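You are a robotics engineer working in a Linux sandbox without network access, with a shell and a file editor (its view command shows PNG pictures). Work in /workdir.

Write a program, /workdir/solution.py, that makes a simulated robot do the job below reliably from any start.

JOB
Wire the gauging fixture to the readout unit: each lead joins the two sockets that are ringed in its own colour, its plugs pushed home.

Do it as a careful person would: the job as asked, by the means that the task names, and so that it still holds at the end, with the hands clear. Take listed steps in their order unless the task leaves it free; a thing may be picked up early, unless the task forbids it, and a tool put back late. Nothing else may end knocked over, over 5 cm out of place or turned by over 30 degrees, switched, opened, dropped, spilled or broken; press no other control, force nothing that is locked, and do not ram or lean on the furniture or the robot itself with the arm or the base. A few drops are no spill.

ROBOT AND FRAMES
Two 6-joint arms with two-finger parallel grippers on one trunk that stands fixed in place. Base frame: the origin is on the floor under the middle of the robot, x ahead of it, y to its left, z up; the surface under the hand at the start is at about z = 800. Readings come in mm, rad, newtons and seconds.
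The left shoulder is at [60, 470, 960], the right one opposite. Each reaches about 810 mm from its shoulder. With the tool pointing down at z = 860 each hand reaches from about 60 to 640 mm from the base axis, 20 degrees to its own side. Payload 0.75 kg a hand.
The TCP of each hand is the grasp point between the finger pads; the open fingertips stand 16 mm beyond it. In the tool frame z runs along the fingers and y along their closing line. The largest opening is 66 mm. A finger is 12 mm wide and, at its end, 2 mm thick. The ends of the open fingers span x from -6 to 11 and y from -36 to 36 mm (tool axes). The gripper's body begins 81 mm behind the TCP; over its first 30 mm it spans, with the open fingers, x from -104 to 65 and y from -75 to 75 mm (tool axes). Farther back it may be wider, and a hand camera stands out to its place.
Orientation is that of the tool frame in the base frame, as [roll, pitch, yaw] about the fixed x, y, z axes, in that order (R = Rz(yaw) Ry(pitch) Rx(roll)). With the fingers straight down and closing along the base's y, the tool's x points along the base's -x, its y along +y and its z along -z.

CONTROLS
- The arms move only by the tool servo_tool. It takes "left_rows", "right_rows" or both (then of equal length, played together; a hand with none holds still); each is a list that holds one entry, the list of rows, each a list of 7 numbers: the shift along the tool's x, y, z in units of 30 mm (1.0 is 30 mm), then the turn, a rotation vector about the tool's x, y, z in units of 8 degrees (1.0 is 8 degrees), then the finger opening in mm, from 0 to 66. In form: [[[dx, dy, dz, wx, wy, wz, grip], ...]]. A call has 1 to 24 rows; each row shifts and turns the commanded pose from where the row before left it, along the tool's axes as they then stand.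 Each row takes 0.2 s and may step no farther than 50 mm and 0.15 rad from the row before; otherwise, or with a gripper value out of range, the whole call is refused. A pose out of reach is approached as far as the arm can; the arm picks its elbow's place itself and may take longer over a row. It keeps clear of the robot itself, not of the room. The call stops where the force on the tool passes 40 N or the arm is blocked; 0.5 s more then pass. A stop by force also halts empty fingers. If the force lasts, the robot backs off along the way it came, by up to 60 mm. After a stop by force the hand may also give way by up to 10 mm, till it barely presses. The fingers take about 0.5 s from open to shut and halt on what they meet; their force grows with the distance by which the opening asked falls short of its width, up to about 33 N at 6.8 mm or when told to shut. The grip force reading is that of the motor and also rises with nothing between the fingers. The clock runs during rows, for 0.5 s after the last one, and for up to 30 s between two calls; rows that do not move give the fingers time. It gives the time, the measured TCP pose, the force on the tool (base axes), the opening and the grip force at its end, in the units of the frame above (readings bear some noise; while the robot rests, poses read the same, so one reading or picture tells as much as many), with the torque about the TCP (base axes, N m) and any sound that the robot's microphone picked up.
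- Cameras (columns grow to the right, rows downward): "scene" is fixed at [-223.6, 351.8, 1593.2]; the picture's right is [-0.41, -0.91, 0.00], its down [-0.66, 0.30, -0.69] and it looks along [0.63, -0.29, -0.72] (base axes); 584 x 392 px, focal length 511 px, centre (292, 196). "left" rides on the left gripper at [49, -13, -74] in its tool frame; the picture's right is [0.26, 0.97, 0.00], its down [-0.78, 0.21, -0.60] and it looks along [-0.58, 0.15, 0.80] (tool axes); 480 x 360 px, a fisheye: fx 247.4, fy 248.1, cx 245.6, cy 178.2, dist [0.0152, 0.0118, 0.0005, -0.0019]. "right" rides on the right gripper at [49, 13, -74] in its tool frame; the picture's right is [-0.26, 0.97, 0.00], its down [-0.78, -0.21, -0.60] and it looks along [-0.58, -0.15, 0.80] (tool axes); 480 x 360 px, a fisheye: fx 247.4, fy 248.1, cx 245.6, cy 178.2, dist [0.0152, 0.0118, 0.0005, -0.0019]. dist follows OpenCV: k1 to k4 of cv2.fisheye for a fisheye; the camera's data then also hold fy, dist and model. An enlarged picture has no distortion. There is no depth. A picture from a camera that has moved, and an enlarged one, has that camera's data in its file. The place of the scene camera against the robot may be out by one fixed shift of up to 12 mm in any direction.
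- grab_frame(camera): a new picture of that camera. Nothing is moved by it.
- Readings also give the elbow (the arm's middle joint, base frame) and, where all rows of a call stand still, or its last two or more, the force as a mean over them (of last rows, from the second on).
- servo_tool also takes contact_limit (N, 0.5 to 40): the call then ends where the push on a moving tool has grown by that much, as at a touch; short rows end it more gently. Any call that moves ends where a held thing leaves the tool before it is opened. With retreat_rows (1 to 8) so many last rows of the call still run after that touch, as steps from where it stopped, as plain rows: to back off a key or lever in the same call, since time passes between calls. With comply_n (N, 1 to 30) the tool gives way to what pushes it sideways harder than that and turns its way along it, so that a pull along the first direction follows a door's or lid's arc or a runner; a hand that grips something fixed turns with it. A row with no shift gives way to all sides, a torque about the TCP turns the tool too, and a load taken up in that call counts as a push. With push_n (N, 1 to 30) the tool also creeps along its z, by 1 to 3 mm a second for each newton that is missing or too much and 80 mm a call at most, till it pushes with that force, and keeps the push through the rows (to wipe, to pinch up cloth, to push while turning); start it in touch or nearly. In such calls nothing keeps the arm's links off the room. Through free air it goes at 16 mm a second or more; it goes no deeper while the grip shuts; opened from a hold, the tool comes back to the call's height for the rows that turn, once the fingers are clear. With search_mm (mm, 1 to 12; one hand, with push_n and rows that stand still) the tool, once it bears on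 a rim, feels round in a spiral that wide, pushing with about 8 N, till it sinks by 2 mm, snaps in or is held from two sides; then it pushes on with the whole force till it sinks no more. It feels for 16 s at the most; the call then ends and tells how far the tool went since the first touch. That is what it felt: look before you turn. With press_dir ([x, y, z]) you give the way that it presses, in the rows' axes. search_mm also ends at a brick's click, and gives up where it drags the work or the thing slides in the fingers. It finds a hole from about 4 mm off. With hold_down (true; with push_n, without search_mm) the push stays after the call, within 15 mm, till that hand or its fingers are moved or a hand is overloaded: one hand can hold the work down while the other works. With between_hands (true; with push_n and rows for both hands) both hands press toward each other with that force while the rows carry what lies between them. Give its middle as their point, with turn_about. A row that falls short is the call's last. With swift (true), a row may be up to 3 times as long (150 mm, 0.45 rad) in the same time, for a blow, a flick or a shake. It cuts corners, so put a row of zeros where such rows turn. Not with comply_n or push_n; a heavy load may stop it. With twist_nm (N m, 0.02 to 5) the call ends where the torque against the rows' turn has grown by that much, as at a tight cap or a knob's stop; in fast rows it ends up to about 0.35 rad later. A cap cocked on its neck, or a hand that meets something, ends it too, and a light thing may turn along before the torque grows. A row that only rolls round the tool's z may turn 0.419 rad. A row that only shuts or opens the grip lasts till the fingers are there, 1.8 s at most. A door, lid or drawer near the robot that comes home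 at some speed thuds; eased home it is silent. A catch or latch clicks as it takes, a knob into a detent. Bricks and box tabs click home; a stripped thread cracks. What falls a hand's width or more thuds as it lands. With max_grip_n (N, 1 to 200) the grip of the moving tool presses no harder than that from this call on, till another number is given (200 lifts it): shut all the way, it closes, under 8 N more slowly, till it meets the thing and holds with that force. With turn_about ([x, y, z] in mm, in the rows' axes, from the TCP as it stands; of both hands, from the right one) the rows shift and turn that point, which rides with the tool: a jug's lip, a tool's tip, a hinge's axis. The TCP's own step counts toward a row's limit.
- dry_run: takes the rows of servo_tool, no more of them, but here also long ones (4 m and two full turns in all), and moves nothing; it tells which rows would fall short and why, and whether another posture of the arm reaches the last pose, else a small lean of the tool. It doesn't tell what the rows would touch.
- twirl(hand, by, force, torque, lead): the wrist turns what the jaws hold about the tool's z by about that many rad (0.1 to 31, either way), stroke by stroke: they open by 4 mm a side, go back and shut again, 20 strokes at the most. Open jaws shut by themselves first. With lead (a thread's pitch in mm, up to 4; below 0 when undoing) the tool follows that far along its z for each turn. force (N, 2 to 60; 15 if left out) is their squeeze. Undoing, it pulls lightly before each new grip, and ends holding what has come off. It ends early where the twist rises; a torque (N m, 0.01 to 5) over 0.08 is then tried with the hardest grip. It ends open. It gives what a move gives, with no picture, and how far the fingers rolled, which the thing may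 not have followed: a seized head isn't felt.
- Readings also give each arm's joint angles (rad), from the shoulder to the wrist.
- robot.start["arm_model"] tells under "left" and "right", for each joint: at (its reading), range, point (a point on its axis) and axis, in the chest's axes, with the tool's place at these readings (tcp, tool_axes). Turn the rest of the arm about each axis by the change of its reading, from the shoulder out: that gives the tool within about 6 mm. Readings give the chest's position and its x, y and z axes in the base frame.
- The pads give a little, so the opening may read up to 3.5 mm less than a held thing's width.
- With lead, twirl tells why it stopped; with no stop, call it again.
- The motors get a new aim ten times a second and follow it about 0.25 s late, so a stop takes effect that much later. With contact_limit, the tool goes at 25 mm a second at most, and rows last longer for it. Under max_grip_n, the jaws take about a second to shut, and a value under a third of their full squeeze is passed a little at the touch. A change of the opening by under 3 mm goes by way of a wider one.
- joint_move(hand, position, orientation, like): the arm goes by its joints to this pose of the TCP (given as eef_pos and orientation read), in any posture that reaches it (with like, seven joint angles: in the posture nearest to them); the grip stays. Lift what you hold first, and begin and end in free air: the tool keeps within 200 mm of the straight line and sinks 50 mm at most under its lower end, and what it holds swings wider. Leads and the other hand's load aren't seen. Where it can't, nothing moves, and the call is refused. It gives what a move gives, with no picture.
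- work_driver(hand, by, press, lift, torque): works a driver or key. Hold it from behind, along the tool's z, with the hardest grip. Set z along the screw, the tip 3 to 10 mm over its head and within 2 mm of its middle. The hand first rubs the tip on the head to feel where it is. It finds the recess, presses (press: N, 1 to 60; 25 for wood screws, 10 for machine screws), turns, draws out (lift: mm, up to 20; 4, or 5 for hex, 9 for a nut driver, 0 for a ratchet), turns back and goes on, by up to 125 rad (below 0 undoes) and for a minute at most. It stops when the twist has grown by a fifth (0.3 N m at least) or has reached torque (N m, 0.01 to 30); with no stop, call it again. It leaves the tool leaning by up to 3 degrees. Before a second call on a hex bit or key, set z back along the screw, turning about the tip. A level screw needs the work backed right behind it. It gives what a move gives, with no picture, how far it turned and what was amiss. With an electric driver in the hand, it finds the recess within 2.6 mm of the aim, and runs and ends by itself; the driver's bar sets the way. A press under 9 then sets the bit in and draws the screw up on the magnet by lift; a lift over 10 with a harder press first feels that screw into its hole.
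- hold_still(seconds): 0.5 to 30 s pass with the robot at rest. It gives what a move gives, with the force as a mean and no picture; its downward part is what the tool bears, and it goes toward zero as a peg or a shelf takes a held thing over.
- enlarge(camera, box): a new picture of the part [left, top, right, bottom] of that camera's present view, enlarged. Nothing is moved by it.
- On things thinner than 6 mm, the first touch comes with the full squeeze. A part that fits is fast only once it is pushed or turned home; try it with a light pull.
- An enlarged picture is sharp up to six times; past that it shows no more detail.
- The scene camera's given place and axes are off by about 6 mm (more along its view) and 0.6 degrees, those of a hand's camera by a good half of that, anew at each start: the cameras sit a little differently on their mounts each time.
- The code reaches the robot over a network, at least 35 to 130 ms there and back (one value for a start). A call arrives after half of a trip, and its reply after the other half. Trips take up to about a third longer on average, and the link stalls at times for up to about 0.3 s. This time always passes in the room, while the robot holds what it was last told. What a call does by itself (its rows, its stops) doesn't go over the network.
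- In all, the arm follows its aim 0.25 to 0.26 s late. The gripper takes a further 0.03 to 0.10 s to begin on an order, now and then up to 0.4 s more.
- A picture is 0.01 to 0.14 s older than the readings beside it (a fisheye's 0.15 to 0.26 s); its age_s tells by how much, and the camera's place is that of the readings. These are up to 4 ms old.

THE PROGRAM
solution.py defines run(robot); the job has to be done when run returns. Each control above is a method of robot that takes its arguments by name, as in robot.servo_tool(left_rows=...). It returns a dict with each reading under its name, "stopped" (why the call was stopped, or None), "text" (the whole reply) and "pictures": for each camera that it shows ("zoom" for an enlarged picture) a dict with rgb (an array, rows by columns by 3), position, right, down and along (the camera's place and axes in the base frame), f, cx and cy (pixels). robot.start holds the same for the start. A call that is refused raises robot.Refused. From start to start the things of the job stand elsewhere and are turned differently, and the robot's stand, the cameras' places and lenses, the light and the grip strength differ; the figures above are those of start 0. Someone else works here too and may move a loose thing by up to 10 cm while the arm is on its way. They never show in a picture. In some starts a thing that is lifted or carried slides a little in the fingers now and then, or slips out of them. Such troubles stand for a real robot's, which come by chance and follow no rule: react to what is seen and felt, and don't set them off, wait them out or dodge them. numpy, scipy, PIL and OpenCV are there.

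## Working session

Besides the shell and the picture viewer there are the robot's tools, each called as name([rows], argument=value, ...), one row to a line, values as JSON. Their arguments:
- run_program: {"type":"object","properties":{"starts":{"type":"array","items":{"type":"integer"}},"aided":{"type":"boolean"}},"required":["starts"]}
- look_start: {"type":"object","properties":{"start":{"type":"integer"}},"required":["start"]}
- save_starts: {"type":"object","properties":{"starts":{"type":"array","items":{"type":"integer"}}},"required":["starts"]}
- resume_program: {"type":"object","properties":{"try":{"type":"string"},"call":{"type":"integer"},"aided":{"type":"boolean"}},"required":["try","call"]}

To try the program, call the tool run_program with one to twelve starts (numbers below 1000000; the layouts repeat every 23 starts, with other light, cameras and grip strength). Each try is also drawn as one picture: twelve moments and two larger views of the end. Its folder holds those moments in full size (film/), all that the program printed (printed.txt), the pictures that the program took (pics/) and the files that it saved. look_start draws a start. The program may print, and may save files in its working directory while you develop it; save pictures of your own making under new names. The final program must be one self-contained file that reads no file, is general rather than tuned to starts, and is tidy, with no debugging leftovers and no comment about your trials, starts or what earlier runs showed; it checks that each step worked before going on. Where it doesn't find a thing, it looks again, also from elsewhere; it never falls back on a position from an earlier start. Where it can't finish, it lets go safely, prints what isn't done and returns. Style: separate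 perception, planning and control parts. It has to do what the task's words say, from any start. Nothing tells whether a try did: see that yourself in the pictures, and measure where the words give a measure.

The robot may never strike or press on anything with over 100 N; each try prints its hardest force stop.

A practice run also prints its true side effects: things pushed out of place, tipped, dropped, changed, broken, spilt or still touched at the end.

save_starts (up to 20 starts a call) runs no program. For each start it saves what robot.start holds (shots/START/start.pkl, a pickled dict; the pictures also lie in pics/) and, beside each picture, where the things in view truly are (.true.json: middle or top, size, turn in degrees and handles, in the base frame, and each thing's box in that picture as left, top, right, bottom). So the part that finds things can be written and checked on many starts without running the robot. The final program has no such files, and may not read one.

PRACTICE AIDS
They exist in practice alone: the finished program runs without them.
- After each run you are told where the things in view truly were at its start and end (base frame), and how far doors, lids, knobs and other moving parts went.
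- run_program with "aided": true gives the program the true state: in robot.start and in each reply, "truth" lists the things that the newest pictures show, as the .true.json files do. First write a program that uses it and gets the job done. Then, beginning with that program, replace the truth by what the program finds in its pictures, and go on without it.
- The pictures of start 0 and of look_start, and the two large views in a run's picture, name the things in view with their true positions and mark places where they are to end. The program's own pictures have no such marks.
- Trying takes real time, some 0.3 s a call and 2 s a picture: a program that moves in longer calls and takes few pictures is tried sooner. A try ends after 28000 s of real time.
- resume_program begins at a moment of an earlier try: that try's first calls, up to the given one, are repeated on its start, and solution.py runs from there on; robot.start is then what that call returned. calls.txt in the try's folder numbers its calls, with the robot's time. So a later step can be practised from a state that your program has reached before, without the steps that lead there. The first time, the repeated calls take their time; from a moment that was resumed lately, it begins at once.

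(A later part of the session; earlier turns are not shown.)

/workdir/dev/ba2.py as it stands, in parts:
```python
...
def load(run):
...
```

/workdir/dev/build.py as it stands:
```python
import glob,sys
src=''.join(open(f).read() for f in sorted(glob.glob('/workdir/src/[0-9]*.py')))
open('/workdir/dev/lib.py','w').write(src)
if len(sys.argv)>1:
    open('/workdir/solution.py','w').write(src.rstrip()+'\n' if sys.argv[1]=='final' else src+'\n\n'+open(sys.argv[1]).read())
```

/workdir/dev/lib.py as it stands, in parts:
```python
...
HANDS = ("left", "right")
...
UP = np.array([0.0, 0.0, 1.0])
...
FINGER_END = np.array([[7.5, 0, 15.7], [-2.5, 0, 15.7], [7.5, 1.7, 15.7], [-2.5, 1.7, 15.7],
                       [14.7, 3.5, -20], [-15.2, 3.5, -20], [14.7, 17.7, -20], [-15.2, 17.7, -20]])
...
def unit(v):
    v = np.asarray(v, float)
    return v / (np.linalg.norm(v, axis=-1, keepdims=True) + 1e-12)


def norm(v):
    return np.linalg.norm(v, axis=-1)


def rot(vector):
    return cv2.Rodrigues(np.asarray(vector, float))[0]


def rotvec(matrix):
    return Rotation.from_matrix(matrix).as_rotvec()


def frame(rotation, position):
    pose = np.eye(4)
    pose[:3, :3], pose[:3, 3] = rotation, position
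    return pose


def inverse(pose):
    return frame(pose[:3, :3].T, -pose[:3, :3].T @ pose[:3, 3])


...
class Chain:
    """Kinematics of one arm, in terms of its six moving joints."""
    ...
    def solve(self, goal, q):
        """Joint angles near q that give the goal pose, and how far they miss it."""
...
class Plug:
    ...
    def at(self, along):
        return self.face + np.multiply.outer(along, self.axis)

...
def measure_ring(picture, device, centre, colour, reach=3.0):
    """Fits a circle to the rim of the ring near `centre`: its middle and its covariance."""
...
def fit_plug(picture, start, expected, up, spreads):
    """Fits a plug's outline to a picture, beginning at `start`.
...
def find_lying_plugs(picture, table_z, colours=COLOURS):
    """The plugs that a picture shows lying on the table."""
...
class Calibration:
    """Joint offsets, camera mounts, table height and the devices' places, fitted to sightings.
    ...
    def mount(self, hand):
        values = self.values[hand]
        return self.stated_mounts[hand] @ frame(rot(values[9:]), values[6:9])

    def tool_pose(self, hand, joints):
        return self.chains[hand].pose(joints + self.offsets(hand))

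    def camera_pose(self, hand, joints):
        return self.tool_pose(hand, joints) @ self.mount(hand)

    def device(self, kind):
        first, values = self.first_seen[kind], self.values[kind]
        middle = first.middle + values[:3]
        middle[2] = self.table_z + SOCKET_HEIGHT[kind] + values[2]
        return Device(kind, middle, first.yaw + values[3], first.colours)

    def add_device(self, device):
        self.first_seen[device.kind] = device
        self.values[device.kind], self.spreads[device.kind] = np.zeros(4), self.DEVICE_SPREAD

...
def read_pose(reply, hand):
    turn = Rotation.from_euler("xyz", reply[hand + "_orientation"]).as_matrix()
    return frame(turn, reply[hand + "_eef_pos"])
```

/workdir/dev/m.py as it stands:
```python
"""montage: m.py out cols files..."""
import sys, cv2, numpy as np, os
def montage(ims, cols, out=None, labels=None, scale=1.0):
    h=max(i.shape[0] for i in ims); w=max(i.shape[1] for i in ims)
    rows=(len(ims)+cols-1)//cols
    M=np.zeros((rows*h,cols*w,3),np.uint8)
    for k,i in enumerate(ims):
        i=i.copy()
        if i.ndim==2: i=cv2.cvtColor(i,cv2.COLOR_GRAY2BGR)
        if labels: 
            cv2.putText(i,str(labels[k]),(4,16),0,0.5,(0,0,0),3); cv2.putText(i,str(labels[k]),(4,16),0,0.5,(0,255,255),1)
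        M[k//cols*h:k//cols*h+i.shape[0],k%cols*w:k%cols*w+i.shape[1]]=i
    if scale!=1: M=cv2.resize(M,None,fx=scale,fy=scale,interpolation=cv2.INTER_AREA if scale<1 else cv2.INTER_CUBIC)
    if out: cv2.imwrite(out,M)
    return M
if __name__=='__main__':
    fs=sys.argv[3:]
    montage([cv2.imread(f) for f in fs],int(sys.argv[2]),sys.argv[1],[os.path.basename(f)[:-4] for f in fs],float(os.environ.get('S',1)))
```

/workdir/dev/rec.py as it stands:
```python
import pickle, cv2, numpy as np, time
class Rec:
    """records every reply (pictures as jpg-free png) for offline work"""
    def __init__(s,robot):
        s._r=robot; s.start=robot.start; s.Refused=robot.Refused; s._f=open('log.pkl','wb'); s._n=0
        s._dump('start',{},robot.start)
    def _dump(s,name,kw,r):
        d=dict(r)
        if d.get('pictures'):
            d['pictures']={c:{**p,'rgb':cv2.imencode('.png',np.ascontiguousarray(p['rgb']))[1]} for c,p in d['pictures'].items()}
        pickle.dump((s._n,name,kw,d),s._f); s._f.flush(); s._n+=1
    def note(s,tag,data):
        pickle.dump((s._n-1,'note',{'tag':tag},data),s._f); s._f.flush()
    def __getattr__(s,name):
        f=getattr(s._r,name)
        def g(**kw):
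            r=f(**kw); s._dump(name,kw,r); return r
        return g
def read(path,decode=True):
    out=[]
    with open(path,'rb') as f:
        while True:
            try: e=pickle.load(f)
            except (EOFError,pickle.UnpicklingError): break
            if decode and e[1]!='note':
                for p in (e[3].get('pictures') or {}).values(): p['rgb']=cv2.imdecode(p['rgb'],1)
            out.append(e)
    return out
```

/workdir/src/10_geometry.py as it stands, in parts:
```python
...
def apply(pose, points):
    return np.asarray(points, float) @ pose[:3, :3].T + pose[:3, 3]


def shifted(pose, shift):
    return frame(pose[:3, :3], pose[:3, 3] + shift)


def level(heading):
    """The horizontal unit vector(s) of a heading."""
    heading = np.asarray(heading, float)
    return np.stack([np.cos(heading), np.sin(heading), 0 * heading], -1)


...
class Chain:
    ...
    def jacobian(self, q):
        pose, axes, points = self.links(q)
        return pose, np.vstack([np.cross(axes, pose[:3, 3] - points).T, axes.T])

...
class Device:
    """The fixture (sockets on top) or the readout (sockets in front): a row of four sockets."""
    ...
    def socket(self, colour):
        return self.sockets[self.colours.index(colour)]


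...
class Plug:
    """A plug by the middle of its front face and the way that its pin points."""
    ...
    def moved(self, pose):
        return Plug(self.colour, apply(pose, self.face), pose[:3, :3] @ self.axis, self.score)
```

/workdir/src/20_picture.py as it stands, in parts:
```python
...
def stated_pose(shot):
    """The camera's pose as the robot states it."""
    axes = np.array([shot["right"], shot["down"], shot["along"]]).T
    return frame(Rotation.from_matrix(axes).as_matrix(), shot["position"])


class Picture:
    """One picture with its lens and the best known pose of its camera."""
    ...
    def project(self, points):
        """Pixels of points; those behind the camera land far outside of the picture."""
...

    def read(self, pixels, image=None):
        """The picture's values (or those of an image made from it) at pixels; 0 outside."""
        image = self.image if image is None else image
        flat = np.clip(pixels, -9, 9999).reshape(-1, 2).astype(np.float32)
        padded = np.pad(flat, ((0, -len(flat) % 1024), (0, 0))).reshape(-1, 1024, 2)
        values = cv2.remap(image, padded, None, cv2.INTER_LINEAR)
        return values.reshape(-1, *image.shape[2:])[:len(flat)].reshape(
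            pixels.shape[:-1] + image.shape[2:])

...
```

View /workdir/start0/pics/000_scene.png

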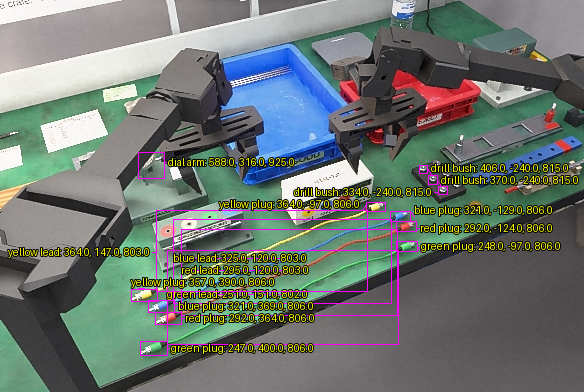

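```bash
cd /workdir; cat solution.py; ls runs/007_start0 runs/007_start0/pics | head -80; cat runs/007_start0/calls.txt | head -60; cat shots/0/pics/*scene.true.json | head -c 2500
```

```text
import sys; sys.path.insert(0,'/workdir/dev')
from kin0 import *
from rec import Rec
def proj(p,X):
    d=X-p['position']; return np.array([p['cx']+p['f']*(d@p['right'])/(d@p['along']),p['cy']+p['f']*(d@p['down'])/(d@p['along'])])
def run(robot):
    robot=Rec(robot)
    r=robot.start
    K={h:Kin(r,h) for h in ('left','right')}
    def jm(h,R,p):
        T=T_(R,p); q=K[h].ik(T,K[h].q0)[0]
        like=[float(x) for x in np.insert(q,2,0)]
        try: return robot.joint_move(hand=h,position=[float(x) for x in T[:3,3]],orientation=[float(x) for x in Rot.from_matrix(T[:3,:3]).as_euler('xyz')],like=like)
        except robot.Refused as e: print(h,p,q.round(2),e)
    def grip(h,w): return robot.servo_tool(**{h+'_rows':[[[0,0,0,0,0,0,w]]*5]})
    sc=r['pictures']['scene']
    jm('right',toolR(0,0,False),[330,-560,1080])
    p=np.array([290,150,960.])
    d=p-sc['position']; az=np.degrees(np.arctan2(d[1],d[0])); el=np.degrees(np.arctan2(-d[2],np.hypot(d[0],d[1])))
    print(az,el)
    for w in (24,):
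        grip('left',w)
        for roll in (0,-45,-90,90):
            R=toolR(az,-el+10*0,False)@rot([0,0,np.radians(roll)])
            r=jm('left',R,p); r=robot.hold_still(seconds=0.5)
            c=proj(sc,p-R[:,2]*70); 
            robot.enlarge(camera='scene',box=[int(c[0]-135),int(c[1]-90),int(c[0]+135),int(c[1]+90)])
    for h,pp in (('left',[330,130,960]),('right',[400,-20,980])):
        jm(h,toolR(0,-10,False),pp)
        for w in (66,50,34,24,13):
            grip(h,w); robot.grab_frame(camera=h)
            robot.enlarge(camera=h,box=[150,40,340,230])
        if h=='left':
            grip(h,66)
            r=jm(h,toolR(0,-25,False),[290,370,840]); r=robot.hold_still(seconds=0.5)
            robot.enlarge(camera=h,box=[190,70,310,190])
            r=jm(h,toolR(90,25,True),[292,370,835]); r=robot.hold_still(seconds=0.5)
            robot.grab_frame(camera=h)
            robot.enlarge(camera=h,box=[170,50,330,210])
            jm(h,toolR(90,25,True),[292,370,935])
            jm(h,toolR(0,0,False),[330,560,1080])
runs/007_start0:
calls.txt
film
film.png
log.pkl
pics
printed.txt
solution.py

runs/007_start0/pics:
000_left.json
000_left.png
000_right.json
000_right.png
000_scene.json
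000_scene.png
006_zoom.json
006_zoom.png
009_zoom.json
009_zoom.png
013_zoom.json
013_zoom.png
017_zoom.json
017_zoom.png
020_left.json
020_left.png
021_zoom.json
021_zoom.png
024_left.json
024_left.png
025_zoom.json
025_zoom.png
027_left.json
027_left.png
028_zoom.json
028_zoom.png
030_left.json
030_left.png
031_zoom.json
031_zoom.png
034_left.json
034_left.png
035_zoom.json
035_zoom.png
039_zoom.json
039_zoom.png
043_left.json
043_left.png
044_zoom.json
044_zoom.png
050_right.json
050_right.png
051_zoom.json
051_zoom.png
053_right.json
053_right.png
054_zoom.json
054_zoom.png
057_right.json
057_right.png
058_zoom.json
058_zoom.png
060_right.json
060_right.png
061_zoom.json
061_zoom.png
063_right.json
063_right.png
064_zoom.json
064_zoom.png
1 2.4 s joint_move
2 4.2 s servo_tool
3 5.7 s joint_move
4 6.8 s hold_still
5 6.9 s enlarge
6 8.3 s joint_move
7 9.4 s hold_still
8 9.5 s enlarge
9 10.8 s joint_move
10 12.0 s hold_still
11 12.1 s enlarge
12 15.2 s joint_move
13 16.2 s hold_still
14 16.3 s enlarge
15 18.5 s joint_move
16 20.7 s servo_tool
17 20.8 s grab_frame
18 20.9 s enlarge
19 22.7 s servo_tool
20 22.8 s grab_frame
21 22.9 s enlarge
22 24.7 s servo_tool
23 24.8 s grab_frame
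24 24.9 s enlarge
25 26.7 s servo_tool
26 26.8 s grab_frame
27 26.9 s enlarge
28 28.7 s servo_tool
29 28.8 s grab_frame
30 28.9 s enlarge
31 31.0 s servo_tool
32 32.6 s joint_move
33 33.7 s hold_still
34 33.8 s enlarge
35 35.2 s joint_move
36 36.3 s hold_still
37 36.4 s grab_frame
38 36.5 s enlarge
39 37.7 s joint_move
40 39.6 s joint_move
41 41.3 s servo_tool
42 41.4 s grab_frame
43 41.5 s enlarge
44 43.3 s servo_tool
45 43.4 s grab_frame
46 43.5 s enlarge
47 45.4 s servo_tool
48 45.5 s grab_frame
49 45.6 s enlarge
50 47.4 s servo_tool
51 47.4 s grab_frame
52 47.5 s enlarge
53 49.4 s servo_tool
54 49.5 s grab_frame
55 49.6 s enlarge
{"time_s": 0.0, "things": [{"name": "green lead", "centre": [251.0, 151.0, 802.0], "corners": [[248.0, -77.0, 806.0], [247.0, 379.0, 806.0], [247.0, 379.0, 806.0], [248.0, -77.0, 806.0]], "top_z": 806.0, "box": [167, 250, 398, 344]}, {"name": "green plug", "centre": [247.0, 400.0, 806.0], "size": [13.0, 13.0, 46.0], "yaw": 0.0, "tilt": 90, "foot_top_z": [799.0, 814.0], "box": [140, 341, 167, 355]}, {"name": "green plug", "centre": [248.0, -97.0, 806.0], "size": [13.0, 13.0, 46.0], "yaw": -180.0, "tilt": 90, "foot_top_z": [799.0, 814.0], "box": [396, 241, 417, 251]}, {"name": "red lead", "centre": [295.0, 120.0, 803.0], "corners": [[292.0, -103.0, 806.0], [292.0, 343.0, 806.0], [292.0, 343.0, 806.0], [292.0, -103.0, 806.0]], "top_z": 806.0, "box": [181, 229, 397, 315]}, {"name": "red plug", "centre": [292.0, 364.0, 806.0], "size": [13.0, 13.0, 46.0], "yaw": 0.0, "tilt": 90, "foot_top_z": [799.0, 814.0], "box": [155, 312, 181, 324]}, {"name": "red plug", "centre": [292.0, -124.0, 806.0], "size": [13.0, 13.0, 46.0], "yaw": 180.0, "tilt": 90, "foot_top_z": [799.0, 814.0], "box": [396, 221, 416, 231]}, {"name": "blue lead", "centre": [325.0, 120.0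, 803.0], "corners": [[321.0, -108.0, 806.0], [321.0, 348.0, 806.0], [321.0, 348.0, 806.0], [321.0, -108.0, 806.0]], "top_z": 806.0, "box": [173, 219, 391, 303]}, {"name": "blue plug", "centre": [321.0, 369.0, 806.0], "size": [13.0, 13.0, 46.0], "yaw": 0.0, "tilt": 90, "foot_top_z": [799.0, 814.0], "box": [148, 300, 174, 312]}, {"name": "blue plug", "centre": [321.0, -129.0, 806.0], "size": [13.0, 13.0, 46.0], "yaw": 180.0, "tilt": 90, "foot_top_z": [799.0, 814.0], "box": [390, 211, 410, 221]}, {"name": "yellow lead", "centre": [364.0, 147.0, 803.0], "corners": [[363.0, -76.0, 806.0], [357.0, 370.0, 806.0], [357.0, 370.0, 806.0], [363.0, -76.0, 806.0]], "top_z": 806.0, "box": [156, 210, 367, 291]}, {"name": "yellow plug", "centre": [357.0, 390.0, 806.0], "size": [13.0, 13.0, 46.0], "yaw": 1.0, "tilt": 90, "foot_top_z": [799.0, 814.0], "box": [131, 289, 157, 301]}, {"name": "yellow plug", "centre": [364.0, -97.0, 806.0], "size": [13.0, 13.0, 46.0], "yaw": -179.0, "tilt": 90, "foot_top_z": [799.0, 814.0], "box": [366, 202, 385, 211]}, {"name": "dial arm", "centre": [588.0, 316.0, 925.0], "handles": [[593.0, 262.0, 900.0]], "moves": "turns", "axis": [0.0, 1.0, 0.0], "pivot": [660.0, 320.0, 900.0], "now": -0.0, "shut_open": [0.0, 100.0], "box": [138, 152, 164, 178]}, {"name": "drill bush", "centre": [334.0, -240.0, 815.0],
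```

```bash
cd /workdir; python dev/m.py view/a.png 3 runs/007_start0/pics/{030_left,031_zoom,043_left,044_zoom,060_right,061_zoom}.png; python - <<'E'
import sys; sys.path.insert(0,'dev')
from rec import read
L=read('runs/007_start0/log.pkl')
for n,name,kw,d in L[:4]:
    print(n,name,list(d.keys()))
print(L[2][3]['text'][:1500])
print(L[0][3]['arm_model']['left'])
E
```

```text
0 start ['stopped', 'text', 't', 'left_eef_pos', 'left_orientation', 'left_force', 'left_ft_torque', 'left_width', 'left_grasp_force', 'left_joint angles', 'left_elbow', 'right_eef_pos', 'right_orientation', 'right_force', 'right_ft_torque', 'right_width', 'right_grasp_force', 'right_joint angles', 'right_elbow', 'chest position', 'chest axes', 'truth', 'pictures', 'arm_model']
1 joint_move ['stopped', 'text', 't', 'left_eef_pos', 'left_orientation', 'left_force', 'left_ft_torque', 'left_width', 'left_grasp_force', 'left_joint angles', 'left_elbow', 'right_eef_pos', 'right_orientation', 'right_force', 'right_ft_torque', 'right_width', 'right_grasp_force', 'right_joint angles', 'right_elbow', 'chest position', 'chest axes', 'truth', 'pictures']
2 servo_tool ['stopped', 'text', 't', 'left_eef_pos', 'left_orientation', 'left_force', 'left_mean force', 'left_ft_torque', 'left_width', 'left_grasp_force', 'left_joint angles', 'left_elbow', 'right_eef_pos', 'right_orientation', 'right_force', 'right_mean force', 'right_ft_torque', 'right_width', 'right_grasp_force', 'right_joint angles', 'right_elbow', "left joints allow a turn about the tool's z of", 'chest position', 'chest axes', 'truth', 'pictures']
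3 joint_move ['stopped', 'text', 't', 'left_eef_pos', 'left_orientation', 'left_force', 'left_ft_torque', 'left_width', 'left_grasp_force', 'left_joint angles', 'left_elbow', 'right_eef_pos', 'right_orientation', 'right_force', 'right_ft_torque', 'right_width', 'right_grasp_force', 'right_joint angles', 'right_elbow', 'chest position', 'chest axes', 'truth', 'pictures']
t: 4.2
left_eef_pos: [350.7, 228.9, 1037.2]
left_orientation: [3.129, -0.012, 3.138]
left_force: [0.3, -1.1, 0.1]
left_mean force: [0.06, -0.11, 0.11]
left_ft_torque: [0.07, 0.07, 0.0]
left_width: 24.2
left_grasp_force: 0.1
left_joint angles: [0.695, 0.075, 0.0, 1.555, -0.002, 1.529, 0.689]
left_elbow: [122.9, 418.0, 1255.0]
right_eef_pos: [331.5, -559.0, 1074.7]
right_orientation: [3.136, -0.019, 3.138]
right_force: [5.4, -1.5, 2.2]
right_mean force: [5.76, -1.33, 2.7]
right_ft_torque: [0.04, 0.05, -0.07]
right_width: 66.0
right_grasp_force: 0.0
right_joint angles: [-0.316, -0.229, 0.0, 1.772, -0.002, 1.62, -0.314]
right_elbow: [49.9, -467.0, 1266.0]
left joints allow a turn about the tool's z of: [3.665, -2.269]
chest position: [0.1, 0.0, 960.1]
chest axes: [[1.0, 0.0, 0.0], [0.0, 1.0, 0.0], [0.0, 0.0, 1.0]]
{'at': [0.69429, 0.07435, 0.0, 1.55509, -0.0007, 1.53188, 0.69028], 'range': [[-3.05433, 3.05433], [-1.81514, 1.22173], [0.0, 0.0], [0.03491, 3.10669], [-3.05433, 3.05433], [-1.8326, 2.19911], [-3.05433, 3.05433]], 'point': [[60.0, 470.0, -48.1], [60.0, 470.0, 0.0], [60.0, 470.0, 0.0], [122.8, 417.7, 294.7], [276.2, 290.0, 283.0], [352.9, 226.1, 277.2], [351.4, 227.5, 172.4]], 'axis': [[0.0, 0.0, -1.0], [0.6398, 0.7685, 0.0], [0.0, 0.0, 0.0], [0.6398, 0.7685, 0.0], [-0.7672, 0.6387, 0.0586], [0.6399, 0.7685, 0.0007], [0.0147, -0.0131, 0.9998]], 'slides': [False, False, False, False, False, False, False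], 'tcp': [350.1, 228.8, 77.5], 'tool_axes': [[-0.9999, 0.0032, 0.014], [0.0034, 0.9999, 0.0131], [-0.0139, 0.0131, -0.9998]]}
```

View /workdir/view/a.png

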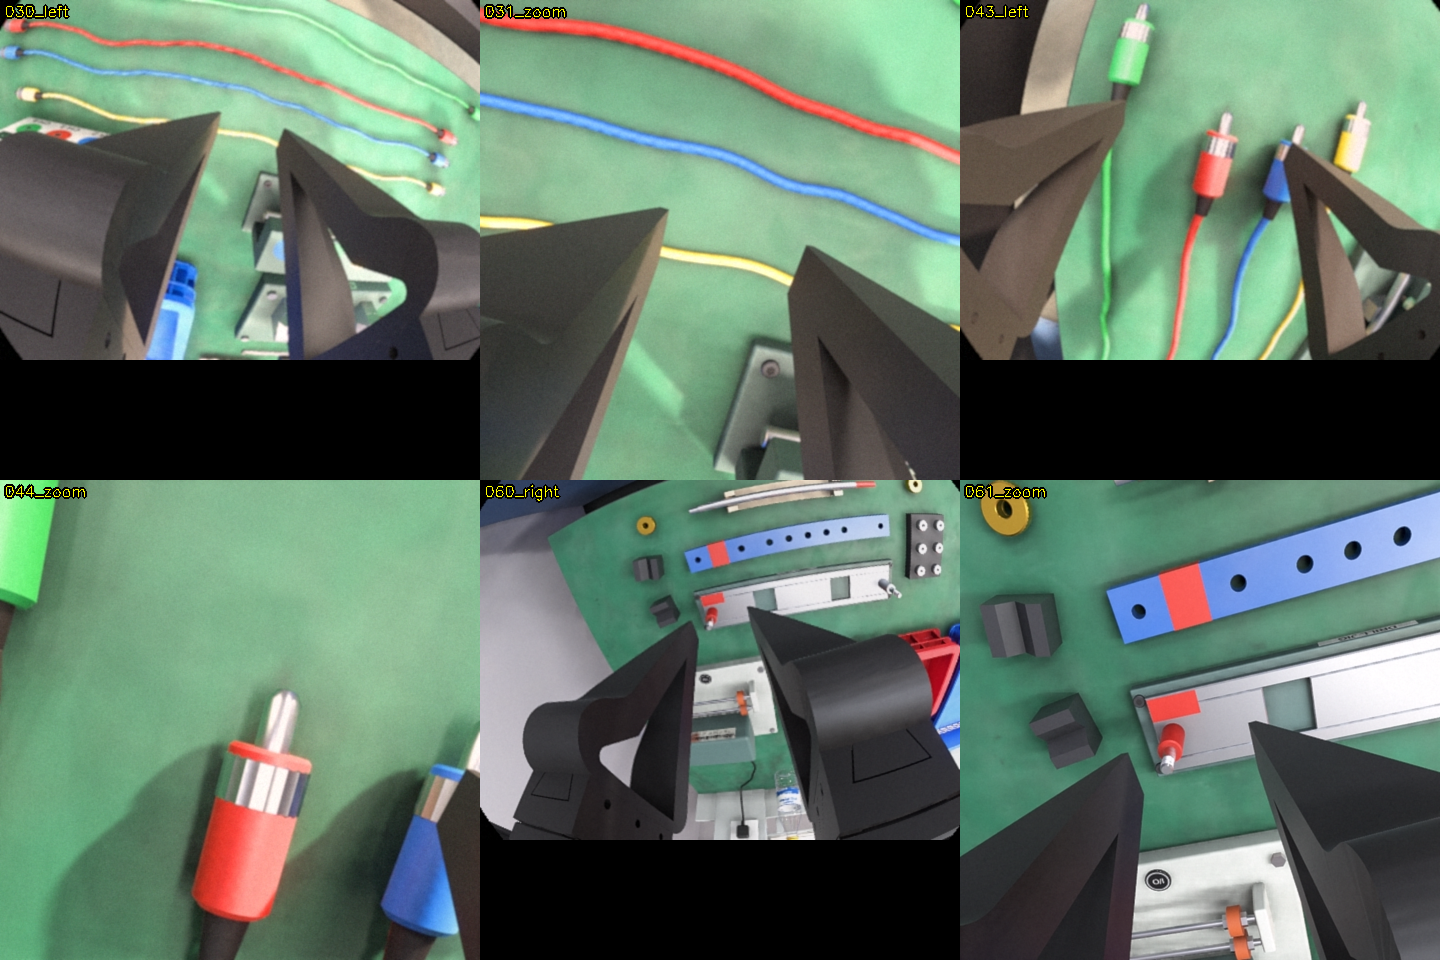

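```bash
cd /workdir; cat > src/50_control.py <<'E'
# ======================================================================================
# Control
# ======================================================================================

class Arm:
    """Moves one soft arm accurately and takes pictures with its camera.

    A joint comes to rest short of its command, by a lag that depends on the way it went. The
    lags are relearned after each free move and are added to the next command beforehand.
    """

    ROW_SHIFT, ROW_TURN, ROW_COUNT = 30.0, np.radians(8), 24
    STIFFNESS = np.array([43, 265, 227, 10, 37, 10.4]) * 1e3
    LAGS = np.array([[0.005, -0.004, 0.0, 0.008, 0.005, 0.01],
                     [-0.005, -0.03, -0.021, -0.008, -0.005, -0.01]])

    def __init__(self, rig, hand):
        self.rig, self.hand, self.chain = rig, hand, rig.calibration.chains[hand]
        self.lags = self.LAGS.copy()
        self.opening = self.width
        self.command = self.joints + self.lags.mean(0)

    @property
    def width(self):
        return self.rig.reply[self.hand + "_width"]

    @property
    def joints(self):
        rough = np.array(self.rig.reply[self.hand + "_joint angles"])[Chain.JOINTS]
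        return self.chain.solve(read_pose(self.rig.reply, self.hand), rough)[0]

    @property
    def pose(self):
        return self.rig.calibration.tool_pose(self.hand, self.joints)

    @property
    def force(self):
        reply = self.rig.reply
        return np.array(reply.get(self.hand + "_mean force", reply[self.hand + "_force"]))

    def joints_for(self, goal, near):
        offsets = self.rig.calibration.offsets(self.hand)
        return self.chain.solve(goal, near + offsets)[0] - offsets

    def play(self, commands, step=45.0, rest=2, **options):
        """Commands a series of joint angles; tells why it was stopped, if it was."""
        path = [self.command]
        for command in commands:
            path += list(subdivide(self.chain, path[-1], command, step, 0.14))
        path += [path[-1]] * rest
        poses = [self.chain.pose(q) for q in path]
        steps = [inverse(a) @ b for a, b in zip(poses, poses[1:])]
        rows = [[*(s[:3, 3] / self.ROW_SHIFT), *(rotvec(s[:3, :3]) / self.ROW_TURN), self.opening]
                for s in steps]
        for first in range(0, len(rows), self.ROW_COUNT):
            part = np.array(rows[first:first + self.ROW_COUNT])
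            stopped = self.rig.call("servo_tool", **{self.hand + "_rows": [part.tolist()]}, **options)
            if stopped:
                self.command = self.joints + self.lags.mean(0)
                return stopped
            self.command = path[first + len(part)]
        return None

    def lead_on(self, path):
        """The commands that make the joints follow a path."""
        commands, last, lag = [], self.joints, self.command - self.joints
        for joints in path:
            moves = np.abs(joints - last) > 3e-4
            lag = np.where(moves, np.where(joints > last, *self.lags), lag)
            last = np.where(moves, joints, last)
            commands.append(last + lag)
        return commands

    def follow(self, path, step=45.0, **options):
        """Follows a path of joint angles through free air."""
        before = self.joints
        stopped = self.play(self.lead_on(path), step, **options)
        if not stopped:
            self.learn_lags(([before] + list(path))[-2], before)
        return stopped

    def learn_lags(self, last_but_one, before):
        joints = self.joints
        for k in np.flatnonzero(np.minimum(abs(joints - last_but_one), abs(joints - before)) > 1e-3):
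            way = int(joints[k] < last_but_one[k])
            change = np.clip(self.command[k] - joints[k] - self.lags[way, k], -0.02, 0.02)
            self.lags[way, k] += change

    def line_to(self, goal):
        """The joint angles along a straight line to a pose."""
        path = [self.joints]
        for pose in between(self.pose, goal, 20.0, 0.1):
            path.append(self.joints_for(pose, path[-1]))
        return path[1:]

    def glide(self, goal, step=25.0, **options):
        return self.follow(self.line_to(goal), step, **options)

    def miss(self, goal):
        pose = self.pose
        return norm(np.r_[goal[:3, 3] - pose[:3, 3], 40 * rotvec(goal[:3, :3] @ pose[:3, :3].T)])

    def settle(self, goal, tolerance=0.6, tries=4):
        """Corrects the pose until it is as close as asked."""
        for _ in range(tries):
            if self.miss(goal) <= tolerance or self.glide(goal):
                break
        return self.miss(goal) <= tolerance

    def grip(self, opening, rows=3):
        self.opening = float(opening)
        return self.play([], rest=rows)

    def look(self, at=None, radius=None):
        """The camera's whole view, or an enlarged one of the surroundings of a point."""
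        calibration = self.rig.calibration
        if at is None:
            reply = self.rig.robot.grab_frame(camera=self.hand)
        else:
            lens = Picture(self.rig.robot.start["pictures"][self.hand],
                           calibration.camera_pose(self.hand, self.joints))
            reply = self.rig.robot.enlarge(camera=self.hand, box=lens.box_around(at, radius))
        shot = next(iter(reply["pictures"].values()))
        tool = stated_pose(shot) @ inverse(calibration.stated_mounts[self.hand])
        joints = self.chain.solve(tool, self.joints)[0]
        return Picture(shot, calibration.camera_pose(self.hand, joints), self.hand, joints)


class Rig:
    """The robot with its latest readings, its calibration and its arms."""

    def __init__(self, robot):
        self.robot, self.reply = robot, robot.start
        self.calibration = Calibration(robot.start)
        self.arms = {hand: Arm(self, hand) for hand in HANDS}

    def call(self, control, **arguments):
        self.reply = getattr(self.robot, control)(**arguments)
        return self.reply["stopped"]


E
cat > src/40_planning.py <<'E'
# ======================================================================================
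# Planning
# ======================================================================================

def between(start, goal, step, turn_step):
    """Evenly spaced poses on the straight way to a goal, which is the last of them."""
    shift, turn = goal[:3, 3] - start[:3, 3], rotvec(goal[:3, :3] @ start[:3, :3].T)
    count = max(1, int(np.ceil(max(norm(shift) / step, norm(turn) / turn_step))))
    return [frame(rot(turn * share) @ start[:3, :3], start[:3, 3] + shift * share)
            for share in np.arange(1, count + 1) / count]


def subdivide(chain, start, goal, step, turn_step):
    """Joint angles on the way to a goal, such that the tool's steps stay within the limits."""
    count = 1
    while True:
        path = np.linspace(start, goal, count + 1)
        poses = [chain.pose(q) for q in path]
        steps = [inverse(a) @ b for a, b in zip(poses, poses[1:])]
        excess = max(max(norm(s[:3, 3]) / step, norm(rotvec(s[:3, :3])) / turn_step) for s in steps)
        if excess <= 1:
            return path[1:]
        count = int(np.ceil(count * excess))


def hand_axes(axis, up, lean):
    """The tool's axes for holding a plug from the side `up`, leaning back over its cable."""
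    up = unit(up - (up @ axis) * axis)
    x, z = axis * np.cos(lean) + up * np.sin(lean), axis * np.sin(lean) - up * np.cos(lean)
    return np.array([x, np.cross(z, x), z]).T


def grasp_pose(plug, lean, table_z, gap=1.0):
    """The tool's pose with the fingertips beside the plug's barrel, just over the table."""
    axes = hand_axes(unit(plug.axis * [1, 1, 0]), UP, lean)
    tips = FINGER_END[:2] @ axes.T
    position = plug.at(-16.0) - tips.mean(0)
    position[2] = table_z + gap - tips[:, 2].min()
    return frame(axes, position)


def plugging_pose(held, device, socket, up, gap):
    """The tool's pose that has the held plug's face `gap` before the socket, the hand toward `up`."""
    side = unit(np.cross(held.axis, [0, 0, -1]))
    own = np.array([held.axis, side, np.cross(held.axis, side)]).T
    side = unit(np.cross(device.inward, up))
    axes = np.array([device.inward, side, np.cross(device.inward, side)]).T @ own.T
    return frame(axes, socket - gap * device.inward - axes @ held.face)


E
python - <<'E'
import re
s=open('/workdir/src/20_picture.py').read()
s=s.replace('''    def read(self, pixels, image=None):''','''    def box_around(self, point, radius):
        """The square part of the picture that shows a point with its surroundings."""
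        half = int(np.clip(self.focal[0] * radius / norm(point - self.eye), 30, 170))
        middle = np.clip(self.project(point), half, self.size - half).astype(int)
        return [int(value) for value in np.r_[middle - half, middle + half]]

    def read(self, pixels, image=None):''')
open('/workdir/src/20_picture.py','w').write(s)
E
python dev/build.py; python - <<'E'
import sys; sys.path.insert(0,'/workdir/dev')
from lib import *; from rec import read; import pickle
np.set_printoptions(precision=4,suppress=True,linewidth=200)
L=read('runs/007_start0/log.pkl',False)
ch={h:Chain(L[0][3],h) for h in HANDS}
for n,name,kw,d in L[::6]:
    if 'left_eef_pos' in d:
        q=np.array(d['left_joint angles'])[Chain.JOINTS]; q2,m=ch['left'].solve(read_pose(d,'left'),q); print(n,q2-q,m)
cal=pickle.load(open('runs/005_start0/cal.pkl','rb'))
print(cal.values,cal.device('fixture'),cal.device('readout'))
E
```

```text
0 [-0.0009 -0.0008  0.0013 -0.0011 -0.0008  0.0007] 0.00044997290409189687
6 [-0.0012  0.0006 -0.0005  0.0012 -0.0028  0.0015] 0.0012436809856072077
12 [-0.0001  0.0002  0.0003 -0.0004 -0.0005 -0.0001] 7.801301465427168e-05
36 [ 0.0015  0.0002  0.0008  0.0002 -0.0005  0.0006] 0.0005795426522521683
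{'left': array([ 0.0041, -0.0038,  0.01  ,  0.0049, -0.0509,  0.0074, -0.2328,  1.1482,  8.0887, -0.0021, -0.0049, -0.0038]), 'right': array([ 0.0068,  0.0008, -0.0034, -0.0351, -0.0115, -0.0097,  1.2739, -1.118 , -4.4265,  0.0077, -0.0037, -0.0031]), 'table': array([0.5178]), 'fixture': array([ 1.13  ,  0.6838,  0.8961, -0.0041]), 'readout': array([ 1.6636, -0.5213,  0.5421, -0.0047])} Device(kind='fixture', middle=array([435.13  , 252.6838, 868.4138]), yaw=np.float64(-0.0041439044266787664), colours=('blue', 'green', 'yellow', 'red')) Device(kind='readout', middle=array([396.6636, -17.5213, 830.5599]), yaw=np.float64(-0.004695405543936819), colours=('green', 'red', 'blue', 'yellow'))
```

```bash
cd /workdir; cat > dev/e1.py <<'E'
import sys; sys.path.insert(0,'/workdir/dev')
from rec import Rec
import pickle, lib
np.set_printoptions(precision=1,suppress=True,linewidth=200)
LOG=open('my.txt','w')
def say(*a): print(*a,file=LOG,flush=True)
def tplugs(reply):
    out=[]
    for t in reply.get('truth') or []:
        if t['name'].endswith('plug'):
            ax=level(np.radians(t['yaw']+90)); out.append(Plug(t['name'].split()[0],np.array(t['centre'])+14*ax,ax))
    return out
def run(robot):
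    robot=Rec(robot); rig=Rig(robot)
    old=pickle.load(open('/workdir/runs/005_start0/cal.pkl','rb')); cal=rig.calibration
    for k in('fixture','readout'): d=old.first_seen[k]; cal.add_device(Device(d.kind,d.middle,d.yaw,d.colours))
    cal.values=old.values
    TP=tplugs(robot.start); lean=np.radians(30)
    def travel(A,goal,seed=None):
        q=A.joints_for(goal,A.joints if seed is None else seed)
        s=A.follow([q]); say('travel',A.hand,np.round(q,2).tolist(),s,'miss',round(A.miss(goal),2))
    def rep(A,tag,goal=None):
        say(tag,'pos',A.pose[:3,3],'' if goal is None else A.pose[:3,3]-goal[:3,3],'F',A.force,'lag',(A.command-A.joints)*1e3,'w',A.width,rig.reply[A.hand+'_grasp_force'],rig.reply['stopped'],rig.reply['t'])
    say(robot.dry_run(left_rows=[[[0,0,1,0,0,0,30]]]))
    down=hand_axes(level(np.pi),UP,0)
    for hand,kind,sg in(('right','readout',-1),('left','fixture',1)):
        A=rig.arms[hand]; B=rig.arms['left' if hand=='right' else 'right']
        travel(B,frame(down,[330,-sg*560,1080]))
        p=[p for p in TP if p.colour=='red' and p.axis[1]*sg>0][0]
        A.opening=24.
        g=grasp_pose(p,lean,cal.table_z)
        travel(A,shifted(g,120*UP),np.array([A.joints[0],0.3,1.6,0,1.2,A.joints[5]-sg*1.5]))
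        A.glide(shifted(g,35*UP)); rep(A,'hover',shifted(g,35*UP))
        P=A.look(p.at(-14),40)
        found=find_lying_plugs(P,cal.table_z,['red']); say(found); p=found[0]
        g=grasp_pose(p,lean,cal.table_z)
        A.glide(shifted(g,8*UP)); rep(A,'low',shifted(g,8*UP))
        for k in range(3): A.glide(g); rep(A,'at',g)
        P=A.look(p.at(-14),32); p=fit_plug(P,p,p,UP,[5,5,.4,.3,.02]); say(p)
        held=p.moved(inverse(A.pose)); say('expected',held)
        A.grip(0,5); rep(A,'shut',g)
        P=A.look(p.at(-14),32)
        A.glide(shifted(A.pose,50*UP-10*p.axis)); rep(A,'lift')
        P=A.look(apply(A.pose,held.at(-10)),32); P.pose=cal.mount(hand)
        held.face[1]=0; held.axis[1]=0
        held=fit_plug(P,held,held,np.array([0,0,-1.]),[3,.5,1.5,.03,.1]); say('held',held,np.degrees(np.arctan2(held.axis[2],held.axis[0])))
        dev=cal.device(kind); sock=dev.socket('red')
        up=UP if kind=='readout' else level(np.radians(115))
        pp=lambda gap: plugging_pose(held,dev,sock,up,gap)
        if kind=='fixture':
            A.glide(shifted(A.pose,90*UP))
            travel(A,pp(60),np.array([0.3,0.3,1.6,1.8,1.2,-2.3]))
        else:
            A.glide(shifted(pp(45),30*UP))
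        A.glide(pp(35)); rep(A,'pre',pp(35))
        A.look(); P=A.look(sock,35)
        r=measure_ring(P,dev,sock,'red'); say('ring',None if r is None else (r[0]-sock,r[1]))
        P=A.look(apply(A.pose,held.at(-10)),32); P.pose=cal.mount(hand)
        held=fit_plug(P,held,held,np.array([0,0,-1.]),[3,.5,1.5,.03,.1]); say('held',held,np.degrees(np.arctan2(held.axis[2],held.axis[0])))
        for k in range(3): A.glide(pp(12)); rep(A,'near',pp(12))
        A.look(sock,32)
        path=A.line_to(pp(0)); q0=A.joints; q1=path[-1]; lag=A.lead_on(path)[-1]-q1
        for share in (0.25,0.5,0.75,1.0):
            A.play([q0+(q1-q0)*share+lag],rest=3); rep(A,'in %.2f'%share,pp(0))
        A.look(sock,32)
        J=A.chain.jacobian(q1)[1][:3]
        for F in (3,6,9,12,16,20,25):
            s=A.play([q1+lag+J.T@dev.inward*F/A.STIFFNESS],rest=3); rep(A,'push %d'%F,pp(0)); say(rig.reply['text'][-150:].replace('\n',' | ') if 'sound' in rig.reply['text'] or 'click' in rig.reply['text'] else '')
            if F in(9,16,25): A.look(sock,32)
            if s: break
        A.play([A.joints+A.lags.mean(0)],step=10); rep(A,'relax',pp(0))
        A.look(sock,32)
        A.grip(24,4); rep(A,'open',pp(0))
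        A.look(sock,32)
        back=shifted(A.pose,-A.pose[:3,2]*40)
        A.glide(back); A.look(sock,40); A.look()
        A.glide(shifted(A.pose,90*UP))
        say([t for t in rig.reply['truth'] if t['name']=='red plug'])
E
python dev/build.py dev/e1.py
```

```text
(no output)
```

run_program(starts=[0], aided=true)

```text
start 0: the program ran to its end; ended at 99 s after 88 calls; force stops 0; side effects: none; picture: runs/008_start0/film.png
truly, at the start (base frame, mm): green lead middle [251.0, 151.0, 802.0]; green plug middle [247.0, 400.0, 806.0], turned 0.0 degrees; green plug middle [248.0, -97.0, 806.0], turned -180.0 degrees; red lead middle [295.0, 120.0, 803.0]; red plug middle [292.0, 364.0, 806.0], turned 0.0 degrees; red plug middle [292.0, -124.0, 806.0], turned 180.0 degrees; blue lead middle [325.0, 120.0, 803.0]; blue plug middle [321.0, 369.0, 806.0], turned 0.0 degrees; blue plug middle [321.0, -129.0, 806.0], turned 180.0 degrees; yellow lead middle [364.0, 147.0, 803.0]; yellow plug middle [357.0, 390.0, 806.0], turned 1.0 degrees; yellow plug middle [364.0, -97.0, 806.0], turned -179.0 degrees; dial arm middle [588.0, 316.0, 925.0], turned to -0.0 degrees (shut 0.0, open 100.0); drill bush middle [334.0, -240.0, 815.0], turned -90.0 degrees; drill bush middle [370.0, -240.0, 815.0], turned -90.0 degrees; drill bush middle [406.0, -240.0, 815.0], turned -90.0 degrees
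truly, at the end (base frame, mm): green lead middle [251.0, 151.0, 802.0]; green plug middle [247.0, 400.0, 806.0], turned 0.0 degrees; green plug middle [248.0, -97.0, 806.0], turned -180.0 degrees; red lead middle [366.0, 139.0, 861.0]; red plug middle [427.0, 315.0, 882.0], turned -35.0 degrees; red plug middle [377.0, -35.0, 829.0], turned -109.0 degrees; blue lead middle [325.0, 120.0, 803.0]; blue plug middle [321.0, 369.0, 806.0], turned 0.0 degrees; blue plug middle [321.0, -129.0, 806.0], turned 180.0 degrees; yellow lead middle [364.0, 147.0, 803.0]; yellow plug middle [357.0, 390.0, 806.0], turned 1.0 degrees; yellow plug middle [364.0, -97.0, 806.0], turned -179.0 degrees; drill bush middle [406.0, -240.0, 815.0], turned -90.0 degrees; dial arm middle [588.0, 316.0, 925.0], turned to -0.0 degrees (shut 0.0, open 100.0); drill bush middle [406.0, -276.0, 815.0], turned -90.0 degrees; drill bush middle [370.0, -240.0, 815.0], turned -90.0 degrees
truly, parts that move: dial arm turns from 0 (shut) to 100 (open) degrees: -0 at the start, -0 to -0 on the way, -0 at the end; right bench drawer slides from 0 (shut) to 340 (open) mm: 0 at the start, 0 to 0 on the way, 0 at the end; dial needle turns from 0 (shut) to 576 (open) degrees: -0.1 at the start, -0.1 to -0.1 on the way, -0.1 at the end; dial plunger slides from 0 (shut) to 8 (open) mm: -0 at the start, -0 to -0 on the way, -0 at the end
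```

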